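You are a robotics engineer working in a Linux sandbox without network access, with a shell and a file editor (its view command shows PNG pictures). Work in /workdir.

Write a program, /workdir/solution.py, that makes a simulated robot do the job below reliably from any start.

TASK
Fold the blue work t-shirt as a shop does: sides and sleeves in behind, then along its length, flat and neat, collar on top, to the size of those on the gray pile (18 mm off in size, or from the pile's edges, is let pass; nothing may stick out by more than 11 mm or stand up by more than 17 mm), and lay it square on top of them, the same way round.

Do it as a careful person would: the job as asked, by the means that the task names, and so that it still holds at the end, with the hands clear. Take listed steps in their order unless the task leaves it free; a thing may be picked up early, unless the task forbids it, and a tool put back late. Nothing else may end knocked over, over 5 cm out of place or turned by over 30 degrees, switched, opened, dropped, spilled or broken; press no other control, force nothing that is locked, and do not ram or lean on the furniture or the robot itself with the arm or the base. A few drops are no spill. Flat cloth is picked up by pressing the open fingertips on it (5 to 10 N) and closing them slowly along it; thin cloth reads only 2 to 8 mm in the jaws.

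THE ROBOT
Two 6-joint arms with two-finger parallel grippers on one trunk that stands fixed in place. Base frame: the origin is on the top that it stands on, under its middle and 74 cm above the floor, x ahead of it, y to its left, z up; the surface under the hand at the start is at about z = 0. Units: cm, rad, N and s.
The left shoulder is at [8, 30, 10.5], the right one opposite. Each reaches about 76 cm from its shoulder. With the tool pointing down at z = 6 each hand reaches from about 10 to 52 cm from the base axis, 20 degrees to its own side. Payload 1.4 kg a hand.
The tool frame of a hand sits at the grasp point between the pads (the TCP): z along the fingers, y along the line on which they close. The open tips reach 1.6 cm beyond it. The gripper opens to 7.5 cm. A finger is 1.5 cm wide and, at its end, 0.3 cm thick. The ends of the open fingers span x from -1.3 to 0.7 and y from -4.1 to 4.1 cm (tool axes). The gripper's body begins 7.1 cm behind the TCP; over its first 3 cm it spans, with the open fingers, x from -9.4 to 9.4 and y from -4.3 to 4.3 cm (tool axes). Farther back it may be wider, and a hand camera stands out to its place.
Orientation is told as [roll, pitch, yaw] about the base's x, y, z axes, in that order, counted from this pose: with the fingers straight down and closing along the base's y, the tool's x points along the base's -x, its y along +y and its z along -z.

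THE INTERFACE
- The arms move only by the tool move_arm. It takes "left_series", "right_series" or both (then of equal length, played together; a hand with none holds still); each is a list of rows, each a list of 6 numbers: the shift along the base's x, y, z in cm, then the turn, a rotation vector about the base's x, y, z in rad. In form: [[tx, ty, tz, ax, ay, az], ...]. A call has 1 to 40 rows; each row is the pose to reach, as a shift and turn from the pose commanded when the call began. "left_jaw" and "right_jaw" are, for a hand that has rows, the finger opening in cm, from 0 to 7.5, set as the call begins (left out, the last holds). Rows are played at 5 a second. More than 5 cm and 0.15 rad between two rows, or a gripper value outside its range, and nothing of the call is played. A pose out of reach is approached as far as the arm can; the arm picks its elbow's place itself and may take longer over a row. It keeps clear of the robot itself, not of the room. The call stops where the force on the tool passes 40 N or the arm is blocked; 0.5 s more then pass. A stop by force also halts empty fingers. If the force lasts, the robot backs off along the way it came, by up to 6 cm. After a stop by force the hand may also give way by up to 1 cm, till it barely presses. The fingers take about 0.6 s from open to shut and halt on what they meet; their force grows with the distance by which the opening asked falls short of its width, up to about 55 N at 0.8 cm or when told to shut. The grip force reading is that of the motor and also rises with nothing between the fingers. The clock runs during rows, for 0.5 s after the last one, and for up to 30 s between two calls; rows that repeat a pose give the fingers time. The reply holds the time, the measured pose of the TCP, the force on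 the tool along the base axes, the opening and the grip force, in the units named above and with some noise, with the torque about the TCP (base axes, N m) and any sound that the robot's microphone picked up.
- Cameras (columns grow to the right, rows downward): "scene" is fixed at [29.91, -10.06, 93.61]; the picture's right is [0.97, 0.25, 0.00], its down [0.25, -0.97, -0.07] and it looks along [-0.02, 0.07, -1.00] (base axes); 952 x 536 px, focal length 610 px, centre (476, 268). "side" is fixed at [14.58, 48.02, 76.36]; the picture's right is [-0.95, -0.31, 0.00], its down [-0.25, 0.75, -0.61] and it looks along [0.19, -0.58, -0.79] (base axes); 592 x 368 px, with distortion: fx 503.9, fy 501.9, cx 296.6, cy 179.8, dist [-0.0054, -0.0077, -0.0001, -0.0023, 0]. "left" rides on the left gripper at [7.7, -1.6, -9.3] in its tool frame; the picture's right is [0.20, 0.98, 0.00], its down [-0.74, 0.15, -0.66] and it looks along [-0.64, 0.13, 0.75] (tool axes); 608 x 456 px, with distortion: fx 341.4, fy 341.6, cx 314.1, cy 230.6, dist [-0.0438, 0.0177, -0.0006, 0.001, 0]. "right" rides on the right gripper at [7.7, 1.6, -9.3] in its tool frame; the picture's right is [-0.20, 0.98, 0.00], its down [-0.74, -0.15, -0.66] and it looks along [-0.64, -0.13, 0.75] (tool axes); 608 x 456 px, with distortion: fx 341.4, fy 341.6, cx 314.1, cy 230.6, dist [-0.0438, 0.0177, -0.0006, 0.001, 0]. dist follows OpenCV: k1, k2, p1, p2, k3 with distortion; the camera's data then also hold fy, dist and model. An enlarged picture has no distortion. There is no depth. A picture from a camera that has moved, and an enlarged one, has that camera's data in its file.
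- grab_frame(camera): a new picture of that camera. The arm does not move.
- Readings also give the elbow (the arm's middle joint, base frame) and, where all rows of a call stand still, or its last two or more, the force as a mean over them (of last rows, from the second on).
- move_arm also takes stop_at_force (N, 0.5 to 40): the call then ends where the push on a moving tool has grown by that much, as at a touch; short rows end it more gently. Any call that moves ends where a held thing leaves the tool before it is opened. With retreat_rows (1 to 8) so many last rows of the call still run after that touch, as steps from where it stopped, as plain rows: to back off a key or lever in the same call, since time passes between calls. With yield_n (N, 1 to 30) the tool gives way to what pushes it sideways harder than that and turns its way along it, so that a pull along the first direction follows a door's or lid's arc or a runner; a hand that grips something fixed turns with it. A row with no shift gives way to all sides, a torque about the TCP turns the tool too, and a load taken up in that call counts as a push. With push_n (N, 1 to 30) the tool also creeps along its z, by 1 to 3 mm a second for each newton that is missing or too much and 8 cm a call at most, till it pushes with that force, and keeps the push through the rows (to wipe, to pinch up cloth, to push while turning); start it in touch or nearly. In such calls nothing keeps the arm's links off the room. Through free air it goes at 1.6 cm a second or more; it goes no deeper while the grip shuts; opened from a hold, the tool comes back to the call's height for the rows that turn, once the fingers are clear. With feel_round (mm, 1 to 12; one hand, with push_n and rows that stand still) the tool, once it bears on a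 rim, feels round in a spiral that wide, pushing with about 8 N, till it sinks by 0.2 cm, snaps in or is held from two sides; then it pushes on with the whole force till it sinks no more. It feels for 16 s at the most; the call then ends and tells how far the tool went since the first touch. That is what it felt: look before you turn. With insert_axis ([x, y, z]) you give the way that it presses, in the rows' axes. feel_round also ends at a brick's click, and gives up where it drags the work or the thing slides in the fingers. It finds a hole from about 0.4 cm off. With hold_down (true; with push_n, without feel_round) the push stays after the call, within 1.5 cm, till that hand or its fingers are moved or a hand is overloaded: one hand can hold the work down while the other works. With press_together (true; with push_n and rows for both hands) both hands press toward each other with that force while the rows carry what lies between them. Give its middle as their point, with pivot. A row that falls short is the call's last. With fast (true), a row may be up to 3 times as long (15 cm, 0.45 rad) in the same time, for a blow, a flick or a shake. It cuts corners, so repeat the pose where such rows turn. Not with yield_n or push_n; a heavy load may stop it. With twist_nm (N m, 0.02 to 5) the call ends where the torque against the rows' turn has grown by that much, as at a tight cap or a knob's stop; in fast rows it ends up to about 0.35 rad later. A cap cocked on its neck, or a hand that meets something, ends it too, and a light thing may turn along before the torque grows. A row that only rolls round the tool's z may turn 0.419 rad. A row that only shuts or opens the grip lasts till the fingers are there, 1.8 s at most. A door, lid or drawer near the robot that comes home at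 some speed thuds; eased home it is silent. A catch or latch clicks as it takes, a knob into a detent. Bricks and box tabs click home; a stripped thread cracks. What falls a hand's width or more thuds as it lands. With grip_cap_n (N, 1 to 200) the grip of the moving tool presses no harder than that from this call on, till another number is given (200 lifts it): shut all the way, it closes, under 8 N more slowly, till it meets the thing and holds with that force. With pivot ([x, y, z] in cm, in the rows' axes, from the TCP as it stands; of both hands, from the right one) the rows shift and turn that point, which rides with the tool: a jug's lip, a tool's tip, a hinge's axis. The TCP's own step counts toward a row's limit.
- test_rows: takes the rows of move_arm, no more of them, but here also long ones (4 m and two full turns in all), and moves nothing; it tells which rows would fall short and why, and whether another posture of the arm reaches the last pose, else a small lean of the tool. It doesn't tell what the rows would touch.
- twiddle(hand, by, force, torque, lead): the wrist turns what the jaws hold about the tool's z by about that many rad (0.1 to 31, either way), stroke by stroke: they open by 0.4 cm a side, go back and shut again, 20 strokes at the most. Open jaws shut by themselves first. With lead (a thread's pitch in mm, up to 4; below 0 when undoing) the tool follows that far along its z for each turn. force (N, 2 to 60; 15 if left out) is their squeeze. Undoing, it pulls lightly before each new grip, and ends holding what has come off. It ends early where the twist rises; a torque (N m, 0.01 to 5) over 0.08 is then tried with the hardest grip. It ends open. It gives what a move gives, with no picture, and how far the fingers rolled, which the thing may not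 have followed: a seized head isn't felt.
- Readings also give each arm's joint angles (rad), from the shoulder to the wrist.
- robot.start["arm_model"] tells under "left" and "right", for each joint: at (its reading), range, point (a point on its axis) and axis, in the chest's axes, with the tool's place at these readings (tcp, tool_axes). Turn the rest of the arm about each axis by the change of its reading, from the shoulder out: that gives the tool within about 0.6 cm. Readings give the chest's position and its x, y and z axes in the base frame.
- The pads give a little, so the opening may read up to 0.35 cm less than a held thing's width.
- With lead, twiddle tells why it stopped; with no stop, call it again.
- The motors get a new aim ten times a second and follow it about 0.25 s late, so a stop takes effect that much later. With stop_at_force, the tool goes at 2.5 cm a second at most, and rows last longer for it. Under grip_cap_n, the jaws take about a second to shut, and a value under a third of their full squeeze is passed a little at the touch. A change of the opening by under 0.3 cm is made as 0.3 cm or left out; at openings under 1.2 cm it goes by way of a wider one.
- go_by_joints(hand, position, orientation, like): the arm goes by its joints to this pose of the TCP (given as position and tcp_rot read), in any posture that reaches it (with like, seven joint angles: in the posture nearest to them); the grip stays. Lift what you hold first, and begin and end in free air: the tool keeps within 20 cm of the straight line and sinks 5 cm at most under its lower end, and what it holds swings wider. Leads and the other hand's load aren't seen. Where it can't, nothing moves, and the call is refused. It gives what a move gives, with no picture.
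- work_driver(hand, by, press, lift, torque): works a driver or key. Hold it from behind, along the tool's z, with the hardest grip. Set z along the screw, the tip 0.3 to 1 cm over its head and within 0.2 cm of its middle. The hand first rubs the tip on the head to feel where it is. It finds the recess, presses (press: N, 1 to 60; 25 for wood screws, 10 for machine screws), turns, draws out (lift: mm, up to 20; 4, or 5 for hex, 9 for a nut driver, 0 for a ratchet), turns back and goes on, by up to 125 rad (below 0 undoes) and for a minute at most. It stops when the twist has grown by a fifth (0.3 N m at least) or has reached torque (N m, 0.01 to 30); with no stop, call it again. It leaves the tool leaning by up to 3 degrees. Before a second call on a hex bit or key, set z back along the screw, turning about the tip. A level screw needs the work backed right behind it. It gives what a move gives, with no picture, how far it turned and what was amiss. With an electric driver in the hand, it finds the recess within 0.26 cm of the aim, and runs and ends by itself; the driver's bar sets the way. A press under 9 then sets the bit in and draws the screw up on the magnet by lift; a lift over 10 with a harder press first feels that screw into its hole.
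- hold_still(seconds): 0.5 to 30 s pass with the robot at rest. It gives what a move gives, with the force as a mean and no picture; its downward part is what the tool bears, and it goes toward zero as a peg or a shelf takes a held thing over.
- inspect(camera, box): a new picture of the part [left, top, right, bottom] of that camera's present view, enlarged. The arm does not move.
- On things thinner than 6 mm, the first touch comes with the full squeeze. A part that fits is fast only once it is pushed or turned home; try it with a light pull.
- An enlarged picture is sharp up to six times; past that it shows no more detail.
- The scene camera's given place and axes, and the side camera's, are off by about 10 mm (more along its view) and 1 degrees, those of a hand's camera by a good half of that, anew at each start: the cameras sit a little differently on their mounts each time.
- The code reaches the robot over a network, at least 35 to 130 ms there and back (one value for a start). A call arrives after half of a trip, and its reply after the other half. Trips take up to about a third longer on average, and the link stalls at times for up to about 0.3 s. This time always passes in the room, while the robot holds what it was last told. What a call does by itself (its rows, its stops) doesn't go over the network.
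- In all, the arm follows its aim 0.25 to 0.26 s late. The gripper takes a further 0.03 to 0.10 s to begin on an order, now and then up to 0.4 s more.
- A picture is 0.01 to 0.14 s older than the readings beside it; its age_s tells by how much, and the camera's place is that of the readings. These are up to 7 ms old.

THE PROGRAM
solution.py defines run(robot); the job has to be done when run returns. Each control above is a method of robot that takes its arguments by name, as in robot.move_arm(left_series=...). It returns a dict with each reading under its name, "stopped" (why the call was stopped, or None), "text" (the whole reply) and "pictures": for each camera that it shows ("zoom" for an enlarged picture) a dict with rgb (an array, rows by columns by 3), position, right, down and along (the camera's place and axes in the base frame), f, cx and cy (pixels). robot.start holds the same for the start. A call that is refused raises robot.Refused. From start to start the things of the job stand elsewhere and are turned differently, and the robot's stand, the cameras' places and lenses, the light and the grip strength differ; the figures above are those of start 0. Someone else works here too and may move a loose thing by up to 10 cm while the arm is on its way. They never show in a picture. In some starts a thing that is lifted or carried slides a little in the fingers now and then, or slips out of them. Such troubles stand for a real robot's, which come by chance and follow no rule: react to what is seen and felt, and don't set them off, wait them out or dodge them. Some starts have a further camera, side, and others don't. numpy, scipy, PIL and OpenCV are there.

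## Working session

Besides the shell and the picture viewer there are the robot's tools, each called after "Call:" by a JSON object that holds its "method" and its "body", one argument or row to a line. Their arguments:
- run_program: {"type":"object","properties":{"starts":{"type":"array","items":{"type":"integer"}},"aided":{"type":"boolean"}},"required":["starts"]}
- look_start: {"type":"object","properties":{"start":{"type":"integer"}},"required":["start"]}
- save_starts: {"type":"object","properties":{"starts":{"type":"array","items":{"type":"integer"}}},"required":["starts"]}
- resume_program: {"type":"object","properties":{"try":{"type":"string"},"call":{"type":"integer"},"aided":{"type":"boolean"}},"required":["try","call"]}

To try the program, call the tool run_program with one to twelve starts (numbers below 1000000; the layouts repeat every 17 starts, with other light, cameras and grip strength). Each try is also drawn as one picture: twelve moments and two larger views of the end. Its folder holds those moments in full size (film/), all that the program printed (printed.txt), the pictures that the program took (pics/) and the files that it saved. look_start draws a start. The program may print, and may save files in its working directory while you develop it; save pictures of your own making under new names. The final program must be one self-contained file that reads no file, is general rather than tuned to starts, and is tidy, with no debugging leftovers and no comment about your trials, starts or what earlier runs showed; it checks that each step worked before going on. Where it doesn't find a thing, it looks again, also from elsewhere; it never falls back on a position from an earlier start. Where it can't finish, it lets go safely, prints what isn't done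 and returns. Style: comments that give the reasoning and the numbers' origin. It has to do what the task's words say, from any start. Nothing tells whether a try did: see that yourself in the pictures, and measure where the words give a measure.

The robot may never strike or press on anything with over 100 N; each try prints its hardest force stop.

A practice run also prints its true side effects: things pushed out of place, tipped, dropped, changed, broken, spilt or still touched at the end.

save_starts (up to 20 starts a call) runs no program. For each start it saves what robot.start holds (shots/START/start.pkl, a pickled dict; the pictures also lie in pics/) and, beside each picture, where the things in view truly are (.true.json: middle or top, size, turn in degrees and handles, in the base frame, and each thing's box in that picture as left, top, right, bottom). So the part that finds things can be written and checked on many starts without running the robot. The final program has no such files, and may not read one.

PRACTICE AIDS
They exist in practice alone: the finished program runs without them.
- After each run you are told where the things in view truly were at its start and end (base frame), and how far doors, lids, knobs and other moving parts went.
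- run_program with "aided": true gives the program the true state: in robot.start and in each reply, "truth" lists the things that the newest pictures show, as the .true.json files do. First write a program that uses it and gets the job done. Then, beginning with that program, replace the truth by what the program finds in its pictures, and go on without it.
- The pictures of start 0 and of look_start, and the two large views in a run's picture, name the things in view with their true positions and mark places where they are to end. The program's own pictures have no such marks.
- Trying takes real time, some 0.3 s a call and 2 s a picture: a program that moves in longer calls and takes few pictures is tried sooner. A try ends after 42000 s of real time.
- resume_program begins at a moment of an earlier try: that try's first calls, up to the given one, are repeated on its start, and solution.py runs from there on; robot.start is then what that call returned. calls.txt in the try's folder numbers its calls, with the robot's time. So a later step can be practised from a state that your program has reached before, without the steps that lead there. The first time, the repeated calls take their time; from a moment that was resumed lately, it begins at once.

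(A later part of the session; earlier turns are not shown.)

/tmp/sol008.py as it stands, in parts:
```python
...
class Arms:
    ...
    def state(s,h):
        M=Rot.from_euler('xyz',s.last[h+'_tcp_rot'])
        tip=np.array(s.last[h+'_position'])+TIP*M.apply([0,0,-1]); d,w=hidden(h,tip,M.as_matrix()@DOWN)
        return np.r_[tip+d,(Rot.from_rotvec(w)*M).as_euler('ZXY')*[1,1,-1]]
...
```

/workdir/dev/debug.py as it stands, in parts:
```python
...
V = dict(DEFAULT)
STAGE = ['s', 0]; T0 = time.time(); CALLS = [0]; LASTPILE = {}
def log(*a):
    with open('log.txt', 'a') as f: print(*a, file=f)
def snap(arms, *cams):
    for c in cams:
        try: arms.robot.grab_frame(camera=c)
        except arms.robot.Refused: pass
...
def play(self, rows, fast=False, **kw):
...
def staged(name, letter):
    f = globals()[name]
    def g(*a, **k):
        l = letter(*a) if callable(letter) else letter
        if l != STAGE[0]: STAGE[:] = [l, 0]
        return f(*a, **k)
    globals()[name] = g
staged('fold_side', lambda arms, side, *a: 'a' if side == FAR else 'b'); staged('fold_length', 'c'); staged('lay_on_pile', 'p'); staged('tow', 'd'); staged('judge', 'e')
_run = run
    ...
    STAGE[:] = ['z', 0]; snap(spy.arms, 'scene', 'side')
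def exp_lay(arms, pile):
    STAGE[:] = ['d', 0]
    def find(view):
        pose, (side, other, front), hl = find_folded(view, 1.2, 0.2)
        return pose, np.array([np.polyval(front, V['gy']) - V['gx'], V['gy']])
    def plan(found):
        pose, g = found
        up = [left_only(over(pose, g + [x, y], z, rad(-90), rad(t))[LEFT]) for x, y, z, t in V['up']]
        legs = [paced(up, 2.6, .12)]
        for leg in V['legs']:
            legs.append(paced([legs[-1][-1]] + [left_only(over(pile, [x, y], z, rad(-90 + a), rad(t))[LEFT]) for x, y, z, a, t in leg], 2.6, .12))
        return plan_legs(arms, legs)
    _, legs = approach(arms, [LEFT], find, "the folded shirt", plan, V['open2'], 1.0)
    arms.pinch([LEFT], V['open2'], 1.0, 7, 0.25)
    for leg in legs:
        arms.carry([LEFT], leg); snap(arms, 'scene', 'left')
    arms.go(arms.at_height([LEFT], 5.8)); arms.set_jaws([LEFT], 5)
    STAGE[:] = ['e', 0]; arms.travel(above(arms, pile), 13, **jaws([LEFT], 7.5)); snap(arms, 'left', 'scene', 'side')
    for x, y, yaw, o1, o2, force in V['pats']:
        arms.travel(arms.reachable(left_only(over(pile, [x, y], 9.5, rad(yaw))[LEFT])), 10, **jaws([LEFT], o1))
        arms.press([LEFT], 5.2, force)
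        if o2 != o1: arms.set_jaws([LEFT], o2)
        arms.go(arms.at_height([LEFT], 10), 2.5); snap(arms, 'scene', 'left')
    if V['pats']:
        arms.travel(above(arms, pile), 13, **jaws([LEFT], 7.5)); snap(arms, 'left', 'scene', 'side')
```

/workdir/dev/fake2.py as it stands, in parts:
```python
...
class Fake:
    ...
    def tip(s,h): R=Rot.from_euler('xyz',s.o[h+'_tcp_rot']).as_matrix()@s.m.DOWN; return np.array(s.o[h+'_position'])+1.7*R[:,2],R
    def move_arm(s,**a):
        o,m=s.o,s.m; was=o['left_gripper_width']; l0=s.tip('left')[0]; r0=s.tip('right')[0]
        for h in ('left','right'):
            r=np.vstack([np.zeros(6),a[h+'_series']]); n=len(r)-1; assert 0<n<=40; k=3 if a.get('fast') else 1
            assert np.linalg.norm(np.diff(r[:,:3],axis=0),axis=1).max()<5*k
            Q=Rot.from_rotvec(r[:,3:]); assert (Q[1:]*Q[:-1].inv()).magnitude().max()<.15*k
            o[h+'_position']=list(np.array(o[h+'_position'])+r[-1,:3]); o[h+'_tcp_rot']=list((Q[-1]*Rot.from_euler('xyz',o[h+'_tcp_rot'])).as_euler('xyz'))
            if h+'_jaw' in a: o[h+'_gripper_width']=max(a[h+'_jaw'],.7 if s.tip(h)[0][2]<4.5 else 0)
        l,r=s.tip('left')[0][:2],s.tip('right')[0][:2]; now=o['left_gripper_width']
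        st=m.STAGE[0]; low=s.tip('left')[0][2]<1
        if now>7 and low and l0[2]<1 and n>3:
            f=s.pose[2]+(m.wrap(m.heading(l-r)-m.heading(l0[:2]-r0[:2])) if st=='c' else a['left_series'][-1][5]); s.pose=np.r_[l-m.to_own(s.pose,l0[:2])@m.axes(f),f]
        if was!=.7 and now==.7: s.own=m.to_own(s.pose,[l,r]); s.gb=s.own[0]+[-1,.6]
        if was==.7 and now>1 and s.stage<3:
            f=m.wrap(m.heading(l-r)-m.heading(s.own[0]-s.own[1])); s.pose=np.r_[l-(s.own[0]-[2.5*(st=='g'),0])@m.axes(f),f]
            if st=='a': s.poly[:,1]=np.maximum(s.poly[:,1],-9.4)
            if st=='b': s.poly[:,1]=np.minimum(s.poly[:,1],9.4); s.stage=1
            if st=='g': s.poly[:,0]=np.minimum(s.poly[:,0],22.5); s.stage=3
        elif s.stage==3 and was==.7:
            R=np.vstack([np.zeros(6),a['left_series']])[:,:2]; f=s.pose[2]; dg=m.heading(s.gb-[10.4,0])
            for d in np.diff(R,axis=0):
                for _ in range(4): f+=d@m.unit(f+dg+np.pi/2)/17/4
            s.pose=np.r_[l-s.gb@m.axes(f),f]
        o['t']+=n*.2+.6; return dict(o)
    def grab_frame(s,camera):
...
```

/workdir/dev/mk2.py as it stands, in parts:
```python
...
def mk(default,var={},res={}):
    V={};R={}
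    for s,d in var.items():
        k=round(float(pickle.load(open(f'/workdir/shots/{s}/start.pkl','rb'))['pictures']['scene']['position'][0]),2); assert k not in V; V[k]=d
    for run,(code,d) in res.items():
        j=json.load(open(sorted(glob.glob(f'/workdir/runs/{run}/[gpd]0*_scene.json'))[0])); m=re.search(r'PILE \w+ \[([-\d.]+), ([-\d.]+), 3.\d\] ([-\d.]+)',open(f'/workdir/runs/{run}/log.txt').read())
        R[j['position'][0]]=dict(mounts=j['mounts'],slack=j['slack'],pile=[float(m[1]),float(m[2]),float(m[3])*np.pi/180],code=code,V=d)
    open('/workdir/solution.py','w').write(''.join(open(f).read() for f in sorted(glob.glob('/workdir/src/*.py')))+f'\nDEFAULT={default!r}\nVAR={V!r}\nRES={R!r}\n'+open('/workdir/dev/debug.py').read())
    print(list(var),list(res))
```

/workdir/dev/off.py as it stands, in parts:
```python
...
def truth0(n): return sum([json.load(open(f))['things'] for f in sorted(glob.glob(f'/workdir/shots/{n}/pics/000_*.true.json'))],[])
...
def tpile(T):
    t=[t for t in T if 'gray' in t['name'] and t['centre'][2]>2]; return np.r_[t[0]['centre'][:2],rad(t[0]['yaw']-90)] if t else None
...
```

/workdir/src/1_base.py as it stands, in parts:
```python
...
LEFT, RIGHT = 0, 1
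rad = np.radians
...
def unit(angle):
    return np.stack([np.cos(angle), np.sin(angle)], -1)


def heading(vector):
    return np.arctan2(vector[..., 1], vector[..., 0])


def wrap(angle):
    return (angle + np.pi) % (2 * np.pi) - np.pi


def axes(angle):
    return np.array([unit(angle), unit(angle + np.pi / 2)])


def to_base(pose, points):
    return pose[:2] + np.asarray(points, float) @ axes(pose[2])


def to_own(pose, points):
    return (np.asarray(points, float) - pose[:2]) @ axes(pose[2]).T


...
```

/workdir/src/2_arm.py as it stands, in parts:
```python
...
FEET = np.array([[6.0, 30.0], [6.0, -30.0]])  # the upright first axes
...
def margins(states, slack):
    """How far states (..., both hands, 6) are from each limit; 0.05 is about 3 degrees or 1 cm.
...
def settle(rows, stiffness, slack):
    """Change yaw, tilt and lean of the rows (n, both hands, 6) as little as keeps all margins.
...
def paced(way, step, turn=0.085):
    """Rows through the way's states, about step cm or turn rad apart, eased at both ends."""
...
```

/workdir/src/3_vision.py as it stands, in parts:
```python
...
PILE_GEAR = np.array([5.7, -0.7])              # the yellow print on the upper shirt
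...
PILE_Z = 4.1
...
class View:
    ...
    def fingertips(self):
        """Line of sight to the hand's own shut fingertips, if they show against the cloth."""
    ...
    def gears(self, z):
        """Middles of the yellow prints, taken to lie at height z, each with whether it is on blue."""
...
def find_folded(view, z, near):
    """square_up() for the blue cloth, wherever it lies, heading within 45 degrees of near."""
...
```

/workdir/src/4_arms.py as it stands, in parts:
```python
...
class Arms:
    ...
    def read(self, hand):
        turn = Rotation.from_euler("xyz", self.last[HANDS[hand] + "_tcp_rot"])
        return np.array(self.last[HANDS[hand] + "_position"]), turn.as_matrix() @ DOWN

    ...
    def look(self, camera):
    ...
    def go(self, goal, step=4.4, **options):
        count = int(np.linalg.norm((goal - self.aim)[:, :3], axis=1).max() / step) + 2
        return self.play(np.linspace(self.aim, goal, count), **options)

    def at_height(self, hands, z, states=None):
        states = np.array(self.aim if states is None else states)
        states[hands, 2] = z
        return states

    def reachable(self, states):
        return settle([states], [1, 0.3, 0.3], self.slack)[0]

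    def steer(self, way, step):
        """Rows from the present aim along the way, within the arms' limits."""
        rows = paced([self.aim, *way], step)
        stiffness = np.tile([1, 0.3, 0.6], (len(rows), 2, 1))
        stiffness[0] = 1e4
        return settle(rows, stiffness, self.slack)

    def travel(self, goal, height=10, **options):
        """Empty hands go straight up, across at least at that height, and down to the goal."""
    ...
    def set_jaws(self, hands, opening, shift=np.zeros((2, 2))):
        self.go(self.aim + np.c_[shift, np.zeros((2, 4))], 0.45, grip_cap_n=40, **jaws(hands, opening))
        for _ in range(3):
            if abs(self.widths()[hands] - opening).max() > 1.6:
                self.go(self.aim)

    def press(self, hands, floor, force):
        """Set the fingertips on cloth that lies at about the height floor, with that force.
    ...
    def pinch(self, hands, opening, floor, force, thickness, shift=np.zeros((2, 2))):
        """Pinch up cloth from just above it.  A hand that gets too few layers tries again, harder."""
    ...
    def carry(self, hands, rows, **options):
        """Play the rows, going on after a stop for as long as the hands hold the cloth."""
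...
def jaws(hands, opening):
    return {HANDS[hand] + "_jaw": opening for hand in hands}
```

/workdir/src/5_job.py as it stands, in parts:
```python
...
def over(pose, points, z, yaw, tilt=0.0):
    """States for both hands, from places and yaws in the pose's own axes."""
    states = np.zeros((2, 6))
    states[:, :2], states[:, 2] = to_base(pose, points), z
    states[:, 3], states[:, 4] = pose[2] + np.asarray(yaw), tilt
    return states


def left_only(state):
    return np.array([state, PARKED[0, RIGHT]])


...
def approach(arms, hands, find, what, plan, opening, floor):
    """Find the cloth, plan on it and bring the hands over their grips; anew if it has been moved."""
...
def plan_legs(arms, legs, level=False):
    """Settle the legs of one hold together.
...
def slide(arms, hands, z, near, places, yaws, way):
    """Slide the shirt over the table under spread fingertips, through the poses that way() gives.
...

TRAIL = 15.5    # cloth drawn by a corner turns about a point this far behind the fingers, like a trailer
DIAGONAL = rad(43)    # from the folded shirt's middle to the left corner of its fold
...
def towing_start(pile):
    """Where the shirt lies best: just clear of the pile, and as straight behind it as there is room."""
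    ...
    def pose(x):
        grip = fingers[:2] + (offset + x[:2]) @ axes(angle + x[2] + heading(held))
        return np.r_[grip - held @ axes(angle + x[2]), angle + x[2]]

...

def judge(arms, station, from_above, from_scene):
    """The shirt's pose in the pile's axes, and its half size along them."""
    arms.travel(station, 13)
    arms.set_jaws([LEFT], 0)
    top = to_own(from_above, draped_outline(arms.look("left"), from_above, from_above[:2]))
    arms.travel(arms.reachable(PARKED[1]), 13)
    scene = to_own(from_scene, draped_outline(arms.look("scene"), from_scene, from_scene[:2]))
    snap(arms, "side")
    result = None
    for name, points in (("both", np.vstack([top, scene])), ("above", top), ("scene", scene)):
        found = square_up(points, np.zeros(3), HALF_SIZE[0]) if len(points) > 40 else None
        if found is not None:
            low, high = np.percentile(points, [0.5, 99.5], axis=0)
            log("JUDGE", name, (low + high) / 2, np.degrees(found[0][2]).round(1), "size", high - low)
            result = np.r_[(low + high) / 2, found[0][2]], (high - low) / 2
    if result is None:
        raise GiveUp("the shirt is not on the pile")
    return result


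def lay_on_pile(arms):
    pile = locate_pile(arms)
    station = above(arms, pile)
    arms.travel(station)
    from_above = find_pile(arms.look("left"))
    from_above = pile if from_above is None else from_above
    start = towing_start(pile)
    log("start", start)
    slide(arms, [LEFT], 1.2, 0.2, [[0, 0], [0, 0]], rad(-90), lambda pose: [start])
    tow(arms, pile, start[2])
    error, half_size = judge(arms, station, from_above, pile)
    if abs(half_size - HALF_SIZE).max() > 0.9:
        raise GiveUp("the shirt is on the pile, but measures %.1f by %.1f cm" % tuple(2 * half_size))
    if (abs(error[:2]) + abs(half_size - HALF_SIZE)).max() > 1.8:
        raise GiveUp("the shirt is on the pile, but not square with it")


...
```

View /tmp/m.png

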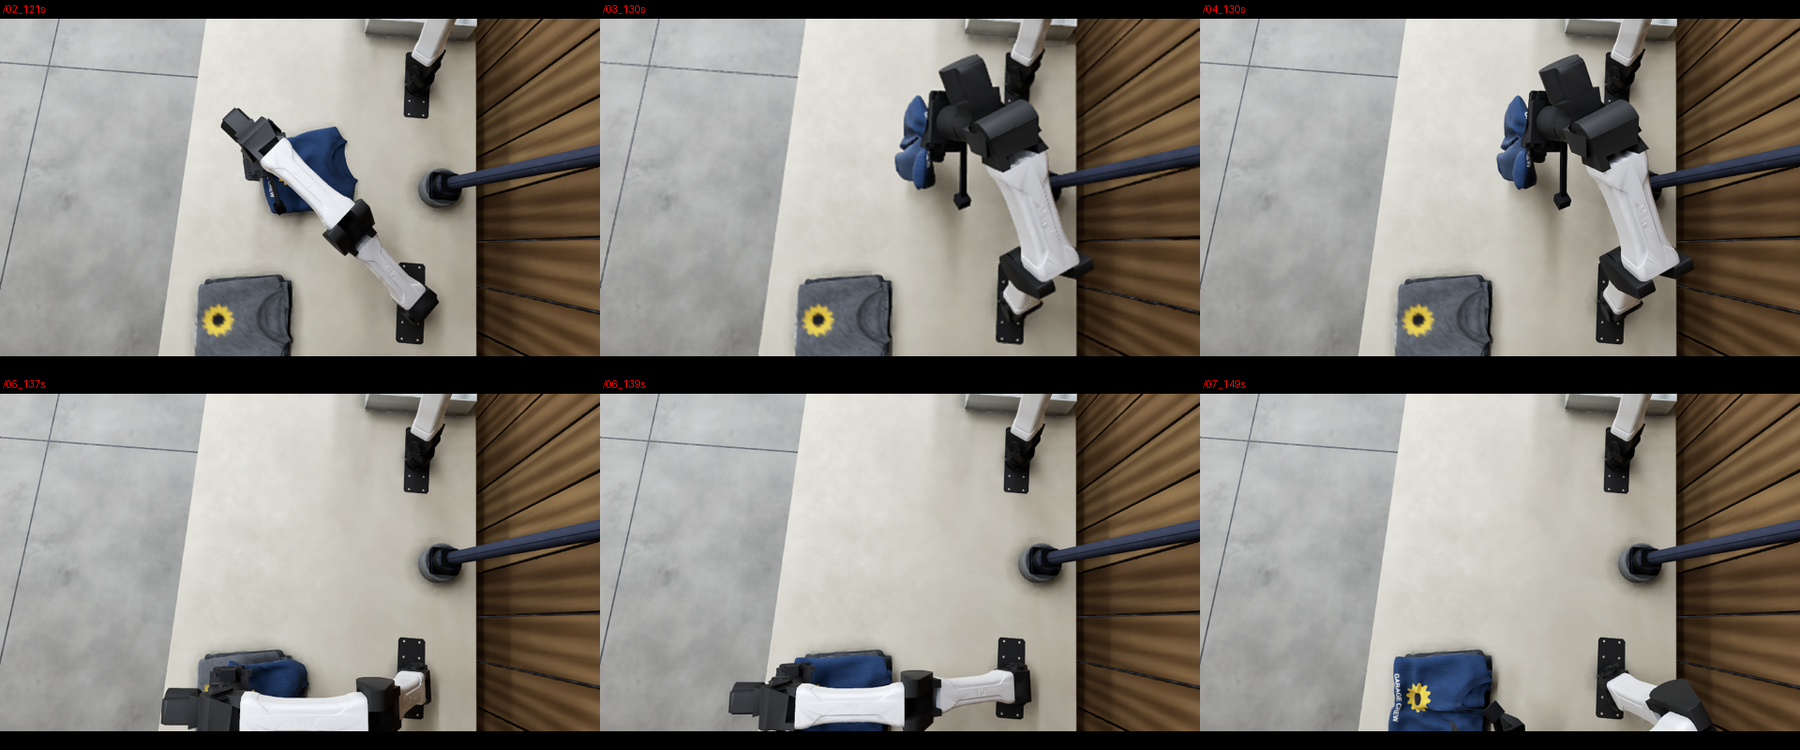

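```bash
cd /workdir; cat > /tmp/t6.py <<'E'
exec(open('/workdir/dev/off.py').read()); exec(open('/workdir/src/4_arms.py').read()); exec(open('/workdir/src/5_job.py').read())
Z=np.zeros((2,5))
for n in range(17):
    p=tpile(truth0(n)); out=f'{n:2d} {p[:2]} {np.degrees(p[2]):4.0f} '
    for s in (-90,90):
        out+='\n      %d'%s
        for x,z in ((-22,23),(-18,23),(-15,23),(-15,28),(-12,23),(10.3,6)):
            st=left_only(over(p,[x,0],z,rad(s))[0]); r=settle([st],[3,.1,.6],Z)[0]; m=margins(r,Z).min()
            out+=' | r%2.0f %3.0f %3.0f %3.0f%s'%(np.linalg.norm(st[0,:2]-FEET[0]),*np.degrees(r[0,3:]-st[0,3:])*[1,-np.sign(s),1],' ' if m>0.01 else '!')
    print(out)
E
timeout 300 python3 /tmp/t6.py
```

```text
 0 [43.9 37.5]  -10 
      -90 | r20  30  32  12  | r23   4  13 -23  | r25   1  19  -7  | r25   2  27  -8  | r28   0  19  -4  | r48  -0   2  -0 
      90 | r20   1  29  10  | r23   0  26   5  | r25   0  24   3  | r25   1  36   5  | r28   0  22   2  | r48   0   5   0 
 1 [43.7 41.5]   19 
      -90 | r17  -2  61  -5  | r21   1  24  -5  | r24  -0  21   1  | r24   0  31  -0  | r27  -0  19   0  | r50  -0   5   0 
      90 | r17  -1  35  -7  | r21  -0  23  -1  | r24  -0  21  -0  | r24   0  31   0  | r27   0  19  -0  | r50   0   5  -0 
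 2 [48.3 37.5]    7 
      -90 | r21   1  26 -14  | r25   0  20  -0  | r28  -0  19  -0  | r28  -0  28  -0  | r31  -0  18  -0  | r53  -0  11  -0 
      90 | r21   0  24   1  | r25   0  20   0  | r28   0  19   0  | r28   0  29   1  | r31   0  18   0  | r53   0  12   0 
 3 [42.9 24.5]  -14 
      -90 | r16   0  46  -6  | r19   1  30 -16  | r22   0  22  -3  | r22   1  33 -12  | r25   0  20  -0  | r48  -0   2  -0 
      90 | r16   1  48  10  | r19  -1  33  -7  | r22   0  23   1  | r22  -1  37  -5  | r25   0  20   1  | r48   0   3   0 
 4 [45.8 37.7]   -7 
      -90 | r21  20  30  11  | r24   0  21  -5  | r27   0  20  -3  | r27   0  30  -4  | r29   0  19  -2  | r50  -0   5  -0 
      90 | r21   0  28   6  | r24   0  24   3  | r27   0  22   2  | r27   0  33   3  | r29   0  21   2  | r50   0   8   0 
 5 [41.1 38.7]   12 
      -90 | r14   3  34 -12! | r18   1  58 -18  | r21   1  25 -12  | r21   1  48 -22  | r24  -0  21   0  | r46  -0   1  -0 
      90 | r14   1  39   8  | r18  -0  31  -3  | r21  -0  24   0  | r21  -0  36  -3  | r24   0  21   0  | r46   0   1   0 
 6 [37.7 22.2]  -21 
      -90 | r11   1  28  -4! | r15  -1  43  -6  | r18   1  36 -15  | r18   0  48 -11  | r21   1  24 -10  | r43  -0   0  -0 
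      90 | r11   1  34  23! | r15  -1  48  17  | r18  -0  51  -5  | r18   1  61   6  | r21  -1  27  -4  | r43   0   0   0 
 7 [44.1 41. ]   19 
      -90 | r18  -1  57  -8  | r22   0  23  -2  | r25  -0  21   1  | r25  -0  31   1  | r28  -0  19   0  | r50  -0   6   0 
      90 | r18  -1  34  -9  | r22  -0  23  -2  | r25  -0  20  -0  | r25   0  30  -0  | r28   0  19  -0  | r50   0   5  -0 
 8 [44.6 41.4]   28 
      -90 | r19  -0  34  -0  | r23  -0  23   2  | r26  -0  21   2  | r26  -0  32   3  | r29  -0  20   1  | r50  -0   7   0 
      90 | r19  -3  29 -24  | r23  -1  20  -6  | r26  -0  20  -1  | r26  -0  30  -3  | r29  -0  19  -1  | r50   0   5  -0 
 9 [39.1 40.1]   -6 
      -90 | r17  32  37   3  | r19  28  32  10  | r22  14  25   3  | r22  22  40  10  | r24   1  19  -7  | r44  -0   0  -0 
      90 | r17   1  24  20  | r19   1  29  10  | r22   0  27   6  | r22   1  40  11  | r24   0  24   3  | r44   0   0   0 
10 [36.2 38.5]  -22 
      -90 | r19  43  23 -10  | r20  37  23  -5  | r22  28  21  -6  | r22  38  36   1  | r23   6   1 -36  | r40   0  -1  -0 
      90 | r19   1   8  23  | r20   1  18  19  | r22   1  24  15  | r22   2  32  24  | r23   1  27  10  | r40   0   0   0 
11 [45.2 38.1]    0 
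      -90 | r19  26  36  25  | r23   2  19 -11  | r26   0  20  -1  | r26   1  29  -4  | r28   0  19  -1  | r50  -0   5  -0 
      90 | r19   0  29   5  | r23   0  24   2  | r26   0  21   1  | r26   0  32   2  | r28   0  20   1  | r50   0   7   0 
12 [41.9 39.7]   15 
      -90 | r15  -1  51   3! | r19   1  42 -19  | r22   1  22  -2  | r22   1  40 -16  | r25  -0  20   0  | r47  -0   2   0 
      90 | r15   0  40   2  | r19  -0  28  -5  | r22   0  23   0  | r22  -0  34  -3  | r25   0  20   0  | r47   0   2   0 
13 [45.8 36.9]   -7 
      -90 | r20  22  31  15  | r24   1  20  -5  | r26   0  20  -2  | r26   0  30  -4  | r29   0  19  -2  | r50  -0   5  -0 
      90 | r20   0  28   6  | r24   0  24   3  | r26   0  22   2  | r26   0  33   3  | r29   0  20   1  | r50   0   8   0 
14 [46.9 41. ]  -14 
      -90 | r25   7   4 -27  | r28   5   7 -21  | r30   4   9 -17  | r30   5  19 -19  | r32   4  11 -14  | r52  -0   5  -1 
      90 | r25   1  26   8  | r28   0  25   5  | r30   0  24   4  | r30   1  36   6  | r32   0  23   3  | r52   0  13   1 
15 [47.3 43. ]   -5 
      -90 | r24   3  14 -15  | r28   2  15 -10  | r30   1  16  -7  | r30   1  25  -9  | r33   1  17  -5  | r53  -0   8  -1 
      90 | r24   0  26   5  | r28   0  23   3  | r30   0  22   2  | r30   0  33   4  | r33   0  22   2  | r53   0  15   1 
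16 [42.9 43.2]   26 
      -90 | r17  -2  56  -3  | r21   0  24  -1  | r24  -0  21   1  | r24  -0  32   2  | r27  -0  19   1  | r49  -0   5   0 
      90 | r17  -1  35 -13  | r21  -1  23  -6  | r24  -0  21  -1  | r24  -0  30  -2  | r27  -0  19  -0  | r49   0   4  -0 
```

```bash
cd /workdir; mkdir -p old/src023; cp src/* dev/debug.py /tmp/mk.py old/src023/; python3 - <<'E'
s=open('src/5_job.py').read()
a=s.index('TRAIL = 15.5'); b=s.index('def judge(')
new='''def left_over(pose, x, y, z, yaw, tilt=0.0):
    """States with the left hand at that place in the pose's axes; tilt points its fingers ahead."""
    return left_only(over(pose, [x, y], z, yaw, -np.sin(yaw) * tilt)[LEFT])


def sight_pile(arms, pile, yaw):
    """The pile's pose as the left hand has to aim at it.

    So far from the calibration the scene camera is right in heading but up to 2 cm off in place.
    The hand's own camera tells where the pile's print is from right beside the fingertips.
    """
    for back, z in ((6, 4.5), (11, 9)):
        place = PILE_GEAR - back * unit(yaw)
        arms.travel(arms.reachable(left_over(pile, *place, PILE_Z + z, yaw)), **jaws([LEFT], 0))
        for gear, on_blue in arms.look("left").gears(PILE_Z - 0.2):
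            if not on_blue and np.linalg.norm(to_own(pile, gear) - PILE_GEAR) < 4:
                return np.r_[gear - PILE_GEAR @ axes(pile[2]), pile[2]]
    return None


def plan_lift(arms, shirt, yaw):
    """Take the middle of the fold, and raise it until the shirt hangs clear of the table."""
    pose, (_, _, front), _ = shirt
    way = [left_over(pose, front[1] - V['gx'] + x, 0, z, yaw, rad(tilt)) for x, z, tilt in V['up']]
    return plan_legs(arms, [paced(way, 2.6, 0.12)])


def plan_lay(arms, pile, half_length, yaw, lean):
    """Set the hanging end down on the table behind the pile, and draw the shirt up onto it."""
    behind = np.arange(-10, V['land'] - 0.1, -0.5)
    room = np.linalg.norm(to_base(pile, np.c_[behind, 0 * behind]) - FEET[LEFT], axis=1) > V['rmin']
    land = behind[max(np.argmin(np.r_[room, False]) - 1, 0)]
    end = half_length - V['end']
    way = [left_over(pile, land + x, 0, z, yaw, rad(tilt)) for x, z, tilt in V['down']]
    way += [left_over(pile, end + x, 0, z, yaw, rad(tilt)) for x, z, tilt in V['on']]
    way = np.array(way)
    way[:, LEFT, 5] = lean
    # The way there goes round the arm's foot.
    here, there = (state[LEFT, :2] - FEET[LEFT] for state in (arms.aim, way[0]))
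    across = np.linspace(arms.aim, way[0], 8)
    across[:, LEFT, :2] = FEET[LEFT] + (np.linspace(np.linalg.norm(here), np.linalg.norm(there), 8)[:, None]
                                        * unit(np.linspace(heading(here), heading(there), 8)))
    legs = [paced(across, 3, 0.12), paced(way[:4], 2.4, 0.12), paced(way[3:], 2.4, 0.12)]
    rows = np.concatenate([legs[0][:1]] + [leg[1:] for leg in legs])
    stiffness = np.tile([3, 0.1, 0.6], (len(rows), 2, 1))
    stiffness[0] = 1e4
    rows = settle(rows, stiffness, arms.slack)
    ends = np.cumsum([0] + [len(leg) - 1 for leg in legs])
    log("LAY land", land, "end", end)
    return [rows[a:b + 1] for a, b in zip(ends, ends[1:])]


def smooth(arms, pile):
    for x, y, yaw, before, after, force in V['pats']:
        arms.travel(arms.reachable(left_over(pile, x, y, 9.5, rad(yaw))), 9.5, **jaws([LEFT], before))
        snap(arms, "scene")
        arms.press([LEFT], 5.2, force)
        if after != before:
            arms.set_jaws([LEFT], after)


'''
s=s[:a]+new+s[b:]
a=s.index('    start = towing_start(pile)'); b=s.index('    error, half_size = judge(')
s=s[:a]+'''    # The hand's camera points to the side to which the wrist can roll farther behind the pile.
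    yaw = np.pi / 2 if heading(pile[:2] - FEET[LEFT]) - pile[2] > rad(5) else -np.pi / 2
    target = sight_pile(arms, pile, yaw)
    log("target", target, "above", from_above)
    target = pile if target is None else target
    start = np.array([34, pile[1] - 30.5, rad(-17 if yaw > 0 else 5)])
    slide(arms, [LEFT], 1.2, 0.2, [[0, 0], [0, 0]], rad(-90), lambda pose: [start])
    STAGE[:] = ['d', 0]
    shirt, (lift,) = approach(arms, [LEFT], lambda view: find_folded(view, 1.2, start[2]), "the folded shirt",
                              lambda shirt: plan_lift(arms, shirt, yaw), V['open2'], 1.0)
    log("package", shirt[0], 2 * shirt[2], shirt[1])
    arms.pinch([LEFT], V['open2'], 1.0, 7, 0.3)
    arms.carry([LEFT], lift)
    snap(arms, "scene")
    for leg in plan_lay(arms, target, shirt[2], yaw, lift[0, LEFT, 5]):
        arms.carry([LEFT], leg)
        snap(arms, "scene", "left")
    z, opening, shift, out = V['release']
    arms.go(arms.at_height([LEFT], z))
    arms.set_jaws([LEFT], opening, np.outer([shift, 0], unit(pile[2])))
    arms.play(arms.steer([left_only(arms.aim[LEFT] + np.r_[out * unit(pile[2]), 4, 0, 0, 0])], 2.2))
    STAGE[:] = ['e', 0]
    arms.travel(station, 13, **jaws([LEFT], 7.5))
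    snap(arms, "left", "scene", "side")
    smooth(arms, target)
'''+s[b:]
open('src/5_job.py','w').write(s)
d=open('dev/debug.py').read()
d=d[:d.index('def exp_lay')].replace(" staged('tow', 'd');","")
open('dev/debug.py','w').write(d)
f=open('dev/fake2.py').read()
a=f.index("            R=np.vstack([np.zeros(6),a['left_series']])"); b=f.index("        o['t']+=n*.2+.6")
f=f[:a]+"            R=s.tip('left')[1]; f=s.pose[2]+m.wrap(m.heading(R[:2,1])-m.heading(R0[:2,1])); s.pose=np.r_[l-s.gb@m.axes(f),f]\n"+f[b:]
f=f.replace("l0=s.tip('left')[0];","l0,R0=s.tip('left');").replace("s.own[0]+[-1,.6]","s.own[0]+[-.7,0]").replace("if now>7 and low and l0[2]<1 and n>3","if now>7 and low and l0[2]<1 and n>2")
open('dev/fake2.py','w').write(f)
E
cat > /tmp/mk.py <<'E'
import sys; sys.path.insert(0,'/workdir/dev'); from mk2 import mk
def path(l,h=24,t=-15,t2=-25):
    m=max(l,22); return [[0,.5,0,0,l],[-2,6,0,0,l],[-7,12.5,0,0,l],[-13,18,0,t/2,m],[-17,h,0,t,m],[-14,h-.5,0,t,m],[-8,20,0,t,m],[0,11.5,0,(t+t2)/2,l],[6,5,0,t2,l],[8,3,.2,t2,l],[10,2.2,.3,t2,l]]
D=dict(half=(8.8,9.5,9.8),f=10,neck=12,inset=2.2,open1=6,at=0.3,path=path(14),k=6,v1=2.8,v2=2.6,press=8,thick=.3,pause=1,force=6,
 gx=1.4,open2=6,up=[[0,1,0],[0,6,0],[-3,13,0],[-8,20,10],[-11,28,20]],land=-19,rmin=20,end=2.1,
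 down=[[2.5,28,20],[0,24,20],[1,22.5,20],[4.5,19.5,15],[9,15,5]],on=[[-7,10,0],[-2.3,7.3,0],[0,6.5,0]],
 release=(5.8,5,2,0),pats=[(-6,0,0,4,7.5,4),(1,0,0,5,7.5,4),(8.5,0,0,7.5,7.5,5),(-7,0,0,5,7.5,5)])
B=dict(release=(5.8,3,1.2,2)); C=dict(release=(5.8,5,0,0)); S=dict(open2=4.5,gx=1.0)
VAR={0:{},1:B,3:C,4:B,5:S,6:{},7:C,8:{**S,**B},9:B,10:{},14:S,15:C}
if __name__=='__main__':
    mk(D,VAR,{})
E
python3 /tmp/mk.py; timeout 550 python3 dev/fake2.py 0 1 3 5 6 8 9 10 14 15
```

```text
[0, 1, 3, 4, 5, 6, 7, 8, 9, 10, 14, 15] []
Not done: laying it square on the pile (the shirt is on the pile, but measures 23.7 by 18.9 cm).
0 t 183 cpu 11.8 JUDGE both [-0.15 -1.24] 1.2 size [24.3  18.92]
Not done: laying it square on the pile (the shirt is on the pile, but measures 23.9 by 18.9 cm).
1 t 193 cpu 11.7 JUDGE both [ 1.35 -0.2 ] 0.2 size [24.17 18.96]
Not done: laying it square on the pile (the shirt is on the pile, but measures 24.5 by 19.2 cm).
3 t 183 cpu 12.0 JUDGE both [-2.18 -0.85] -2.6 size [24.61 19.17]
Not done: laying it square on the pile (the shirt is on the pile, but measures 24.3 by 18.7 cm).
5 t 193 cpu 11.3 JUDGE both [ 1.78 -0.13] -0.3 size [24.29 18.79]
Not done: laying it square on the pile (the shirt is on the pile, but measures 24.3 by 19.4 cm).
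6 t 183 cpu 11.3 JUDGE both [-0.15 -0.95] -2.6 size [24.34 19.39]
Not done: laying it square on the pile (the shirt is on the pile, but measures 23.8 by 19.0 cm).
8 t 192 cpu 12.1 JUDGE both [ 0.84 -0.12] -0.2 size [24.01 19.16]
Not done: laying it square on the pile (the shirt is on the pile, but measures 23.7 by 18.6 cm).
9 t 183 cpu 11.1 JUDGE both [-0.84 -1.32] 1.0 size [24.44 18.59]
Not done: laying it square on the pile (the shirt is on the pile, but measures 24.1 by 18.5 cm).
10 t 185 cpu 11.3 JUDGE both [2.26 0.04] -0.1 size [24.2  18.88]
Not done: laying it square on the pile (the shirt is on the pile, but measures 24.2 by 18.8 cm).
14 t 184 cpu 11.7 
    [99] d go<set_jaws<lay_on_pile n=5 t=146.6 real=10 !! margin -0.05 at 5:0 
    [100] d lay_on_pile<g<run n=3 t=147.8 real=11 !! margin -0.03 at 0:0 JUDGE both [ 1.84 -0.09] 0.3 size [24.44 18.73]
Not done: laying it square on the pile (the shirt is on the pile, but measures 23.4 by 18.8 cm).
15 t 183 cpu 11.1 JUDGE both [-0.06 -0.34] -0.1 size [23.57 18.87]
```

```bash
cd /workdir; python3 - <<'E'
s=open('src/5_job.py').read()
s=s.replace('''        snap(arms, "scene")
        arms.press([LEFT], 5.2, force)
        if after != before:
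            arms.set_jaws([LEFT], after)
''','''        arms.press([LEFT], 5.2, force)
        if after != before:
            arms.set_jaws([LEFT], after)
        arms.play(arms.steer([arms.at_height([LEFT], 10)], 2.5))
        snap(arms, "scene")
''')
s=s.replace('''    arms.set_jaws([LEFT], opening, np.outer([shift, 0], unit(pile[2])))
''','''    arms.play(arms.steer([left_only(arms.aim[LEFT] + np.r_[(shift + 0.01) * unit(pile[2]), 0, 0, 0, 0])], 1.3), **jaws([LEFT], opening))
''')
open('src/5_job.py','w').write(s)
E
python3 /tmp/mk.py; timeout 550 python3 dev/fake2.py 3 4 7 14 15; cut -c1-120 /tmp/f14/log.txt | sed -n '/^pile/,$p' | tail -75
```

```text
[0, 1, 3, 4, 5, 6, 7, 8, 9, 10, 14, 15] []
Not done: laying it square on the pile (the shirt is on the pile, but measures 24.6 by 19.2 cm).
3 t 187 cpu 11.0 JUDGE both [-2.16 -0.85] -2.4 size [24.72 19.17]
Not done: laying it square on the pile (the shirt is on the pile, but measures 24.3 by 18.9 cm).
4 t 186 cpu 11.0 JUDGE both [ 1.33 -0.3 ] 0.2 size [24.15 18.91]
Not done: laying it square on the pile (the shirt is on the pile, but measures 23.5 by 19.1 cm).
7 t 197 cpu 11.4 JUDGE both [-0.1  -0.16] -0.3 size [23.72 19.06]
Not done: laying it square on the pile (the shirt is on the pile, but measures 24.1 by 18.8 cm).
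14 t 188 cpu 10.6 JUDGE both [ 1.85 -0.12] 0.2 size [24.34 18.78]
Not done: laying it square on the pile (the shirt is on the pile, but measures 23.3 by 18.8 cm).
15 t 188 cpu 11.5 JUDGE both [-0.06 -0.33] -0.0 size [23.57 18.9 ]
[85] d go<press<pinch n=1 t=130.9 real=9 
     left [44.52  7.05 -1.1 ] [73.  0. -0.] err [-0.  0. -0.] F [-0.2, -0.4, 0.2] w 4.5
[86] d go<set_jaws<pinch n=1 t=131.7 real=9 
     left [44.52  7.05 -1.1 ] [73.  0. -0.] err [-0.  0. -0.] F [-0.2, -0.4, 0.2] w 0.7
[87] d carry<lay_on_pile<g n=13 t=134.9 real=9 
     left [34.   10.26 28.  ] [ 73. -27.  -1.] err [-0.  0. -0.] F [-0.2, -0.4, 0.2] w 0.7
     right [ 29. -48.  12.] [10.  0.  0.] err [-0.  0. -0.] F [1.0, -0.9, -0.4] w 4
LAY land -19.0 end 9.92847724444837
[89] d carry<lay_on_pile<g n=14 t=138.4 real=9 
     left [30.9  44.95 28.  ] [ 77. -40.   4.] err [-0.  0. -0.] F [-0.2, -0.4, 0.2] w 0.7
[92] d carry<lay_on_pile<g n=6 t=140.5 real=9 
     left [32.84 44.47 19.5 ] [ 76. -24.   1.] err [-0.  0. -0.] F [-0.2, -0.4, 0.2] w 0.7
[95] d carry<lay_on_pile<g n=13 t=143.9 real=9 
     left [56.55 38.57  6.5 ] [ 76. -12.   1.] err [-0.  0. -0.] F [-0.2, -0.4, 0.2] w 0.7
[98] d go<lay_on_pile<g n=1 t=145.0 real=9 
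     left [56.55 38.57  5.8 ] [ 76. -12.   1.] err [-0.  0. -0.] F [-0.2, -0.4, 0.2] w 0.7
[99] d lay_on_pile<g<run n=3 t=146.2 real=9 
     left [58.5  38.08  5.8 ] [ 76. -16.   1.] err [-0.  0. -0.] F [-0.2, -0.4, 0.2] w 5
[100] d lay_on_pile<g<run n=3 t=147.4 real=9 
     left [58.5  38.08  9.8 ] [ 77. -20.   1.] err [-0.  0. -0.] F [-0.2, -0.4, 0.2] w 5
[101] e travel<lay_on_pile<g n=10 t=150.0 real=9 
     left [38.05 38.54 26.  ] [115. -28. -23.] err [-0. -0. -0.] F [-0.2, -0.4, 0.2] w 7.5
     right [ 29. -48.  12.] [10.  0. -0.] err [-0.  0. -0.] F [1.0, -0.9, -0.4] w 4
[104] e travel<smooth<lay_on_pile n=23 t=155.5 real=9 
     left [41.09 42.42  9.5 ] [-14.   0.   0.] err [ 0.  0. -0.] F [-0.2, -0.4, 0.2] w 4
[105] e go<press<smooth n=3 t=156.7 real=9 
     left [41.09 42.42  4.5 ] [-14.   0.   0.] err [ 0.  0. -0.] F [-0.2, -0.4, 0.2] w 4
[106] e go<press<smooth n=1 t=157.5 real=9 
     left [41.09 42.42  3.84] [-14.   0.   0.] err [ 0.  0. -0.] F [-0.2, -0.4, 0.2] w 4
[107] e go<set_jaws<smooth n=1 t=158.3 real=9 
     left [41.09 42.42  3.84] [-14.   0.   0.] err [ 0.  0. -0.] F [-0.2, -0.4, 0.2] w 7.5
[108] e smooth<lay_on_pile<g n=4 t=159.7 real=9 
     left [41.09 42.42 10.  ] [-14.   0.   0.] err [ 0.  0. -0.] F [-0.2, -0.4, 0.2] w 7.5
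[110] e travel<smooth<lay_on_pile n=3 t=161.0 real=10 
     left [47.89 40.73  9.5 ] [-14.   3.   5.] err [ 0.  0. -0.] F [-0.2, -0.4, 0.2] w 5
[111] e go<press<smooth n=3 t=162.2 real=10 
     left [47.89 40.73  4.5 ] [-14.   3.   5.] err [ 0.  0. -0.] F [-0.2, -0.4, 0.2] w 5
[112] e go<press<smooth n=1 t=163.0 real=10 
     left [47.89 40.73  3.73] [-14.   3.   5.] err [ 0.  0. -0.] F [-0.2, -0.4, 0.2] w 5
[113] e go<set_jaws<smooth n=1 t=163.8 real=10 
     left [47.89 40.73  3.73] [-14.   3.   5.] err [ 0.  0. -0.] F [-0.2, -0.4, 0.2] w 7.5
[114] e smooth<lay_on_pile<g n=4 t=165.2 real=10 
     left [47.89 40.73 10.  ] [-14.   4.   5.] err [ 0.  0. -0.] F [-0.2, -0.4, 0.2] w 7.5
[116] e travel<smooth<lay_on_pile n=3 t=166.5 real=10 
     left [55.16 38.91  9.5 ] [-15.   8.  15.] err [ 0.  0. -0.] F [-0.2, -0.4, 0.2] w 7.5
[117] e go<press<smooth n=3 t=167.7 real=10 
     left [55.16 38.91  4.5 ] [-15.   8.  15.] err [ 0.  0. -0.] F [-0.2, -0.4, 0.2] w 7.5
[118] e go<press<smooth n=1 t=168.5 real=10 
     left [55.16 38.91  3.39] [-15.   8.  15.] err [ 0.  0. -0.] F [-0.2, -0.4, 0.2] w 7.5
[119] e smooth<lay_on_pile<g n=4 t=169.9 real=10 
     left [55.16 38.91 10.  ] [-15.   9.  15.] err [ 0.  0. -0.] F [-0.2, -0.4, 0.2] w 7.5
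[121] e travel<smooth<lay_on_pile n=5 t=171.6 real=10 
     left [40.12 42.66  9.5 ] [-14.   0.   0.] err [-0.  0. -0.] F [-0.2, -0.4, 0.2] w 5
[122] e go<press<smooth n=3 t=172.8 real=10 
     left [40.12 42.66  4.5 ] [-14.   0.   0.] err [-0.  0. -0.] F [-0.2, -0.4, 0.2] w 5
[123] e go<press<smooth n=1 t=173.6 real=10 
     left [40.12 42.66  3.69] [-14.   0.   0.] err [-0.  0. -0.] F [-0.2, -0.4, 0.2] w 5
[124] e go<set_jaws<smooth n=1 t=174.4 real=10 
     left [40.12 42.66  3.69] [-14.   0.   0.] err [-0.  0. -0.] F [-0.2, -0.4, 0.2] w 7.5
[125] e smooth<lay_on_pile<g n=4 t=175.8 real=10 
     left [40.12 42.66 10.  ] [-14.   0.   0.] err [-0.  0. -0.] F [-0.2, -0.4, 0.2] w 7.5
[127] e travel<judge<g n=24 t=181.4 real=10 
     left [38.05 38.54 26.  ] [115. -28. -23.] err [-0. -0. -0.] F [-0.2, -0.4, 0.2] w 7.5
     right [ 29. -48.  12.] [10.  0. -0.] err [-0.  0. -0.] F [1.0, -0.9, -0.4] w 4
[128] e go<set_jaws<judge n=1 t=182.2 real=10 
     left [38.05 38.54 26.  ] [115. -28. -23.] err [-0. -0. -0.] F [-0.2, -0.4, 0.2] w 0
[130] e travel<judge<g n=12 t=185.7 real=10 
     left [17. 57. 14.] [60.  0.  2.] err [-0. -0. -0.] F [-0.2, -0.4, 0.2] w 0
     right [ 27. -55.  14.] [-20.  -2.   2.] err [-0.  0. -0.] F [1.0, -0.9, -0.4] w 4
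JUDGE both [ 1.85 -0.12] 0.2 size [24.34 18.78]
JUDGE above [ 1.75 -0.09] 0.0 size [24.14 18.84]
[132] e go<set_jaws<run n=1 t=186.6 real=10 
     left [17. 57. 14.] [60.  0.  2.] err [-0. -0. -0.] F [-0.2, -0.4, 0.2] w 5
     right [ 27. -55.  14.] [-20.  -2.   2.] err [-0.  0. -0.] F [1.0, -0.9, -0.4] w 5
[133] e travel<run<run n=1 t=187.4 real=11 
```

```bash
cd /workdir; python3 - <<'E'
s=open('src/5_job.py').read()
s=s.replace("arms.travel(arms.reachable(left_over(pile, x, y, 9.5, rad(yaw))), 9.5,","arms.travel(settle([left_over(pile, x, y, 9.5, rad(yaw))], [3, 1e4, 0.3], arms.slack)[0], 9.5,")
open('src/5_job.py','w').write(s)
E
python3 /tmp/mk.py; timeout 550 python3 dev/fake2.py 10 14
```

```text
[0, 1, 3, 4, 5, 6, 7, 8, 9, 10, 14, 15] []
Not done: laying it square on the pile (the shirt is on the pile, but measures 24.1 by 18.5 cm).
10 t 189 cpu 9.5 JUDGE both [2.26 0.03] -0.1 size [24.2  18.89]
Not done: laying it square on the pile (the shirt is on the pile, but measures 24.1 by 18.8 cm).
14 t 188 cpu 8.5 JUDGE both [ 1.85 -0.12] 0.2 size [24.34 18.77]
```

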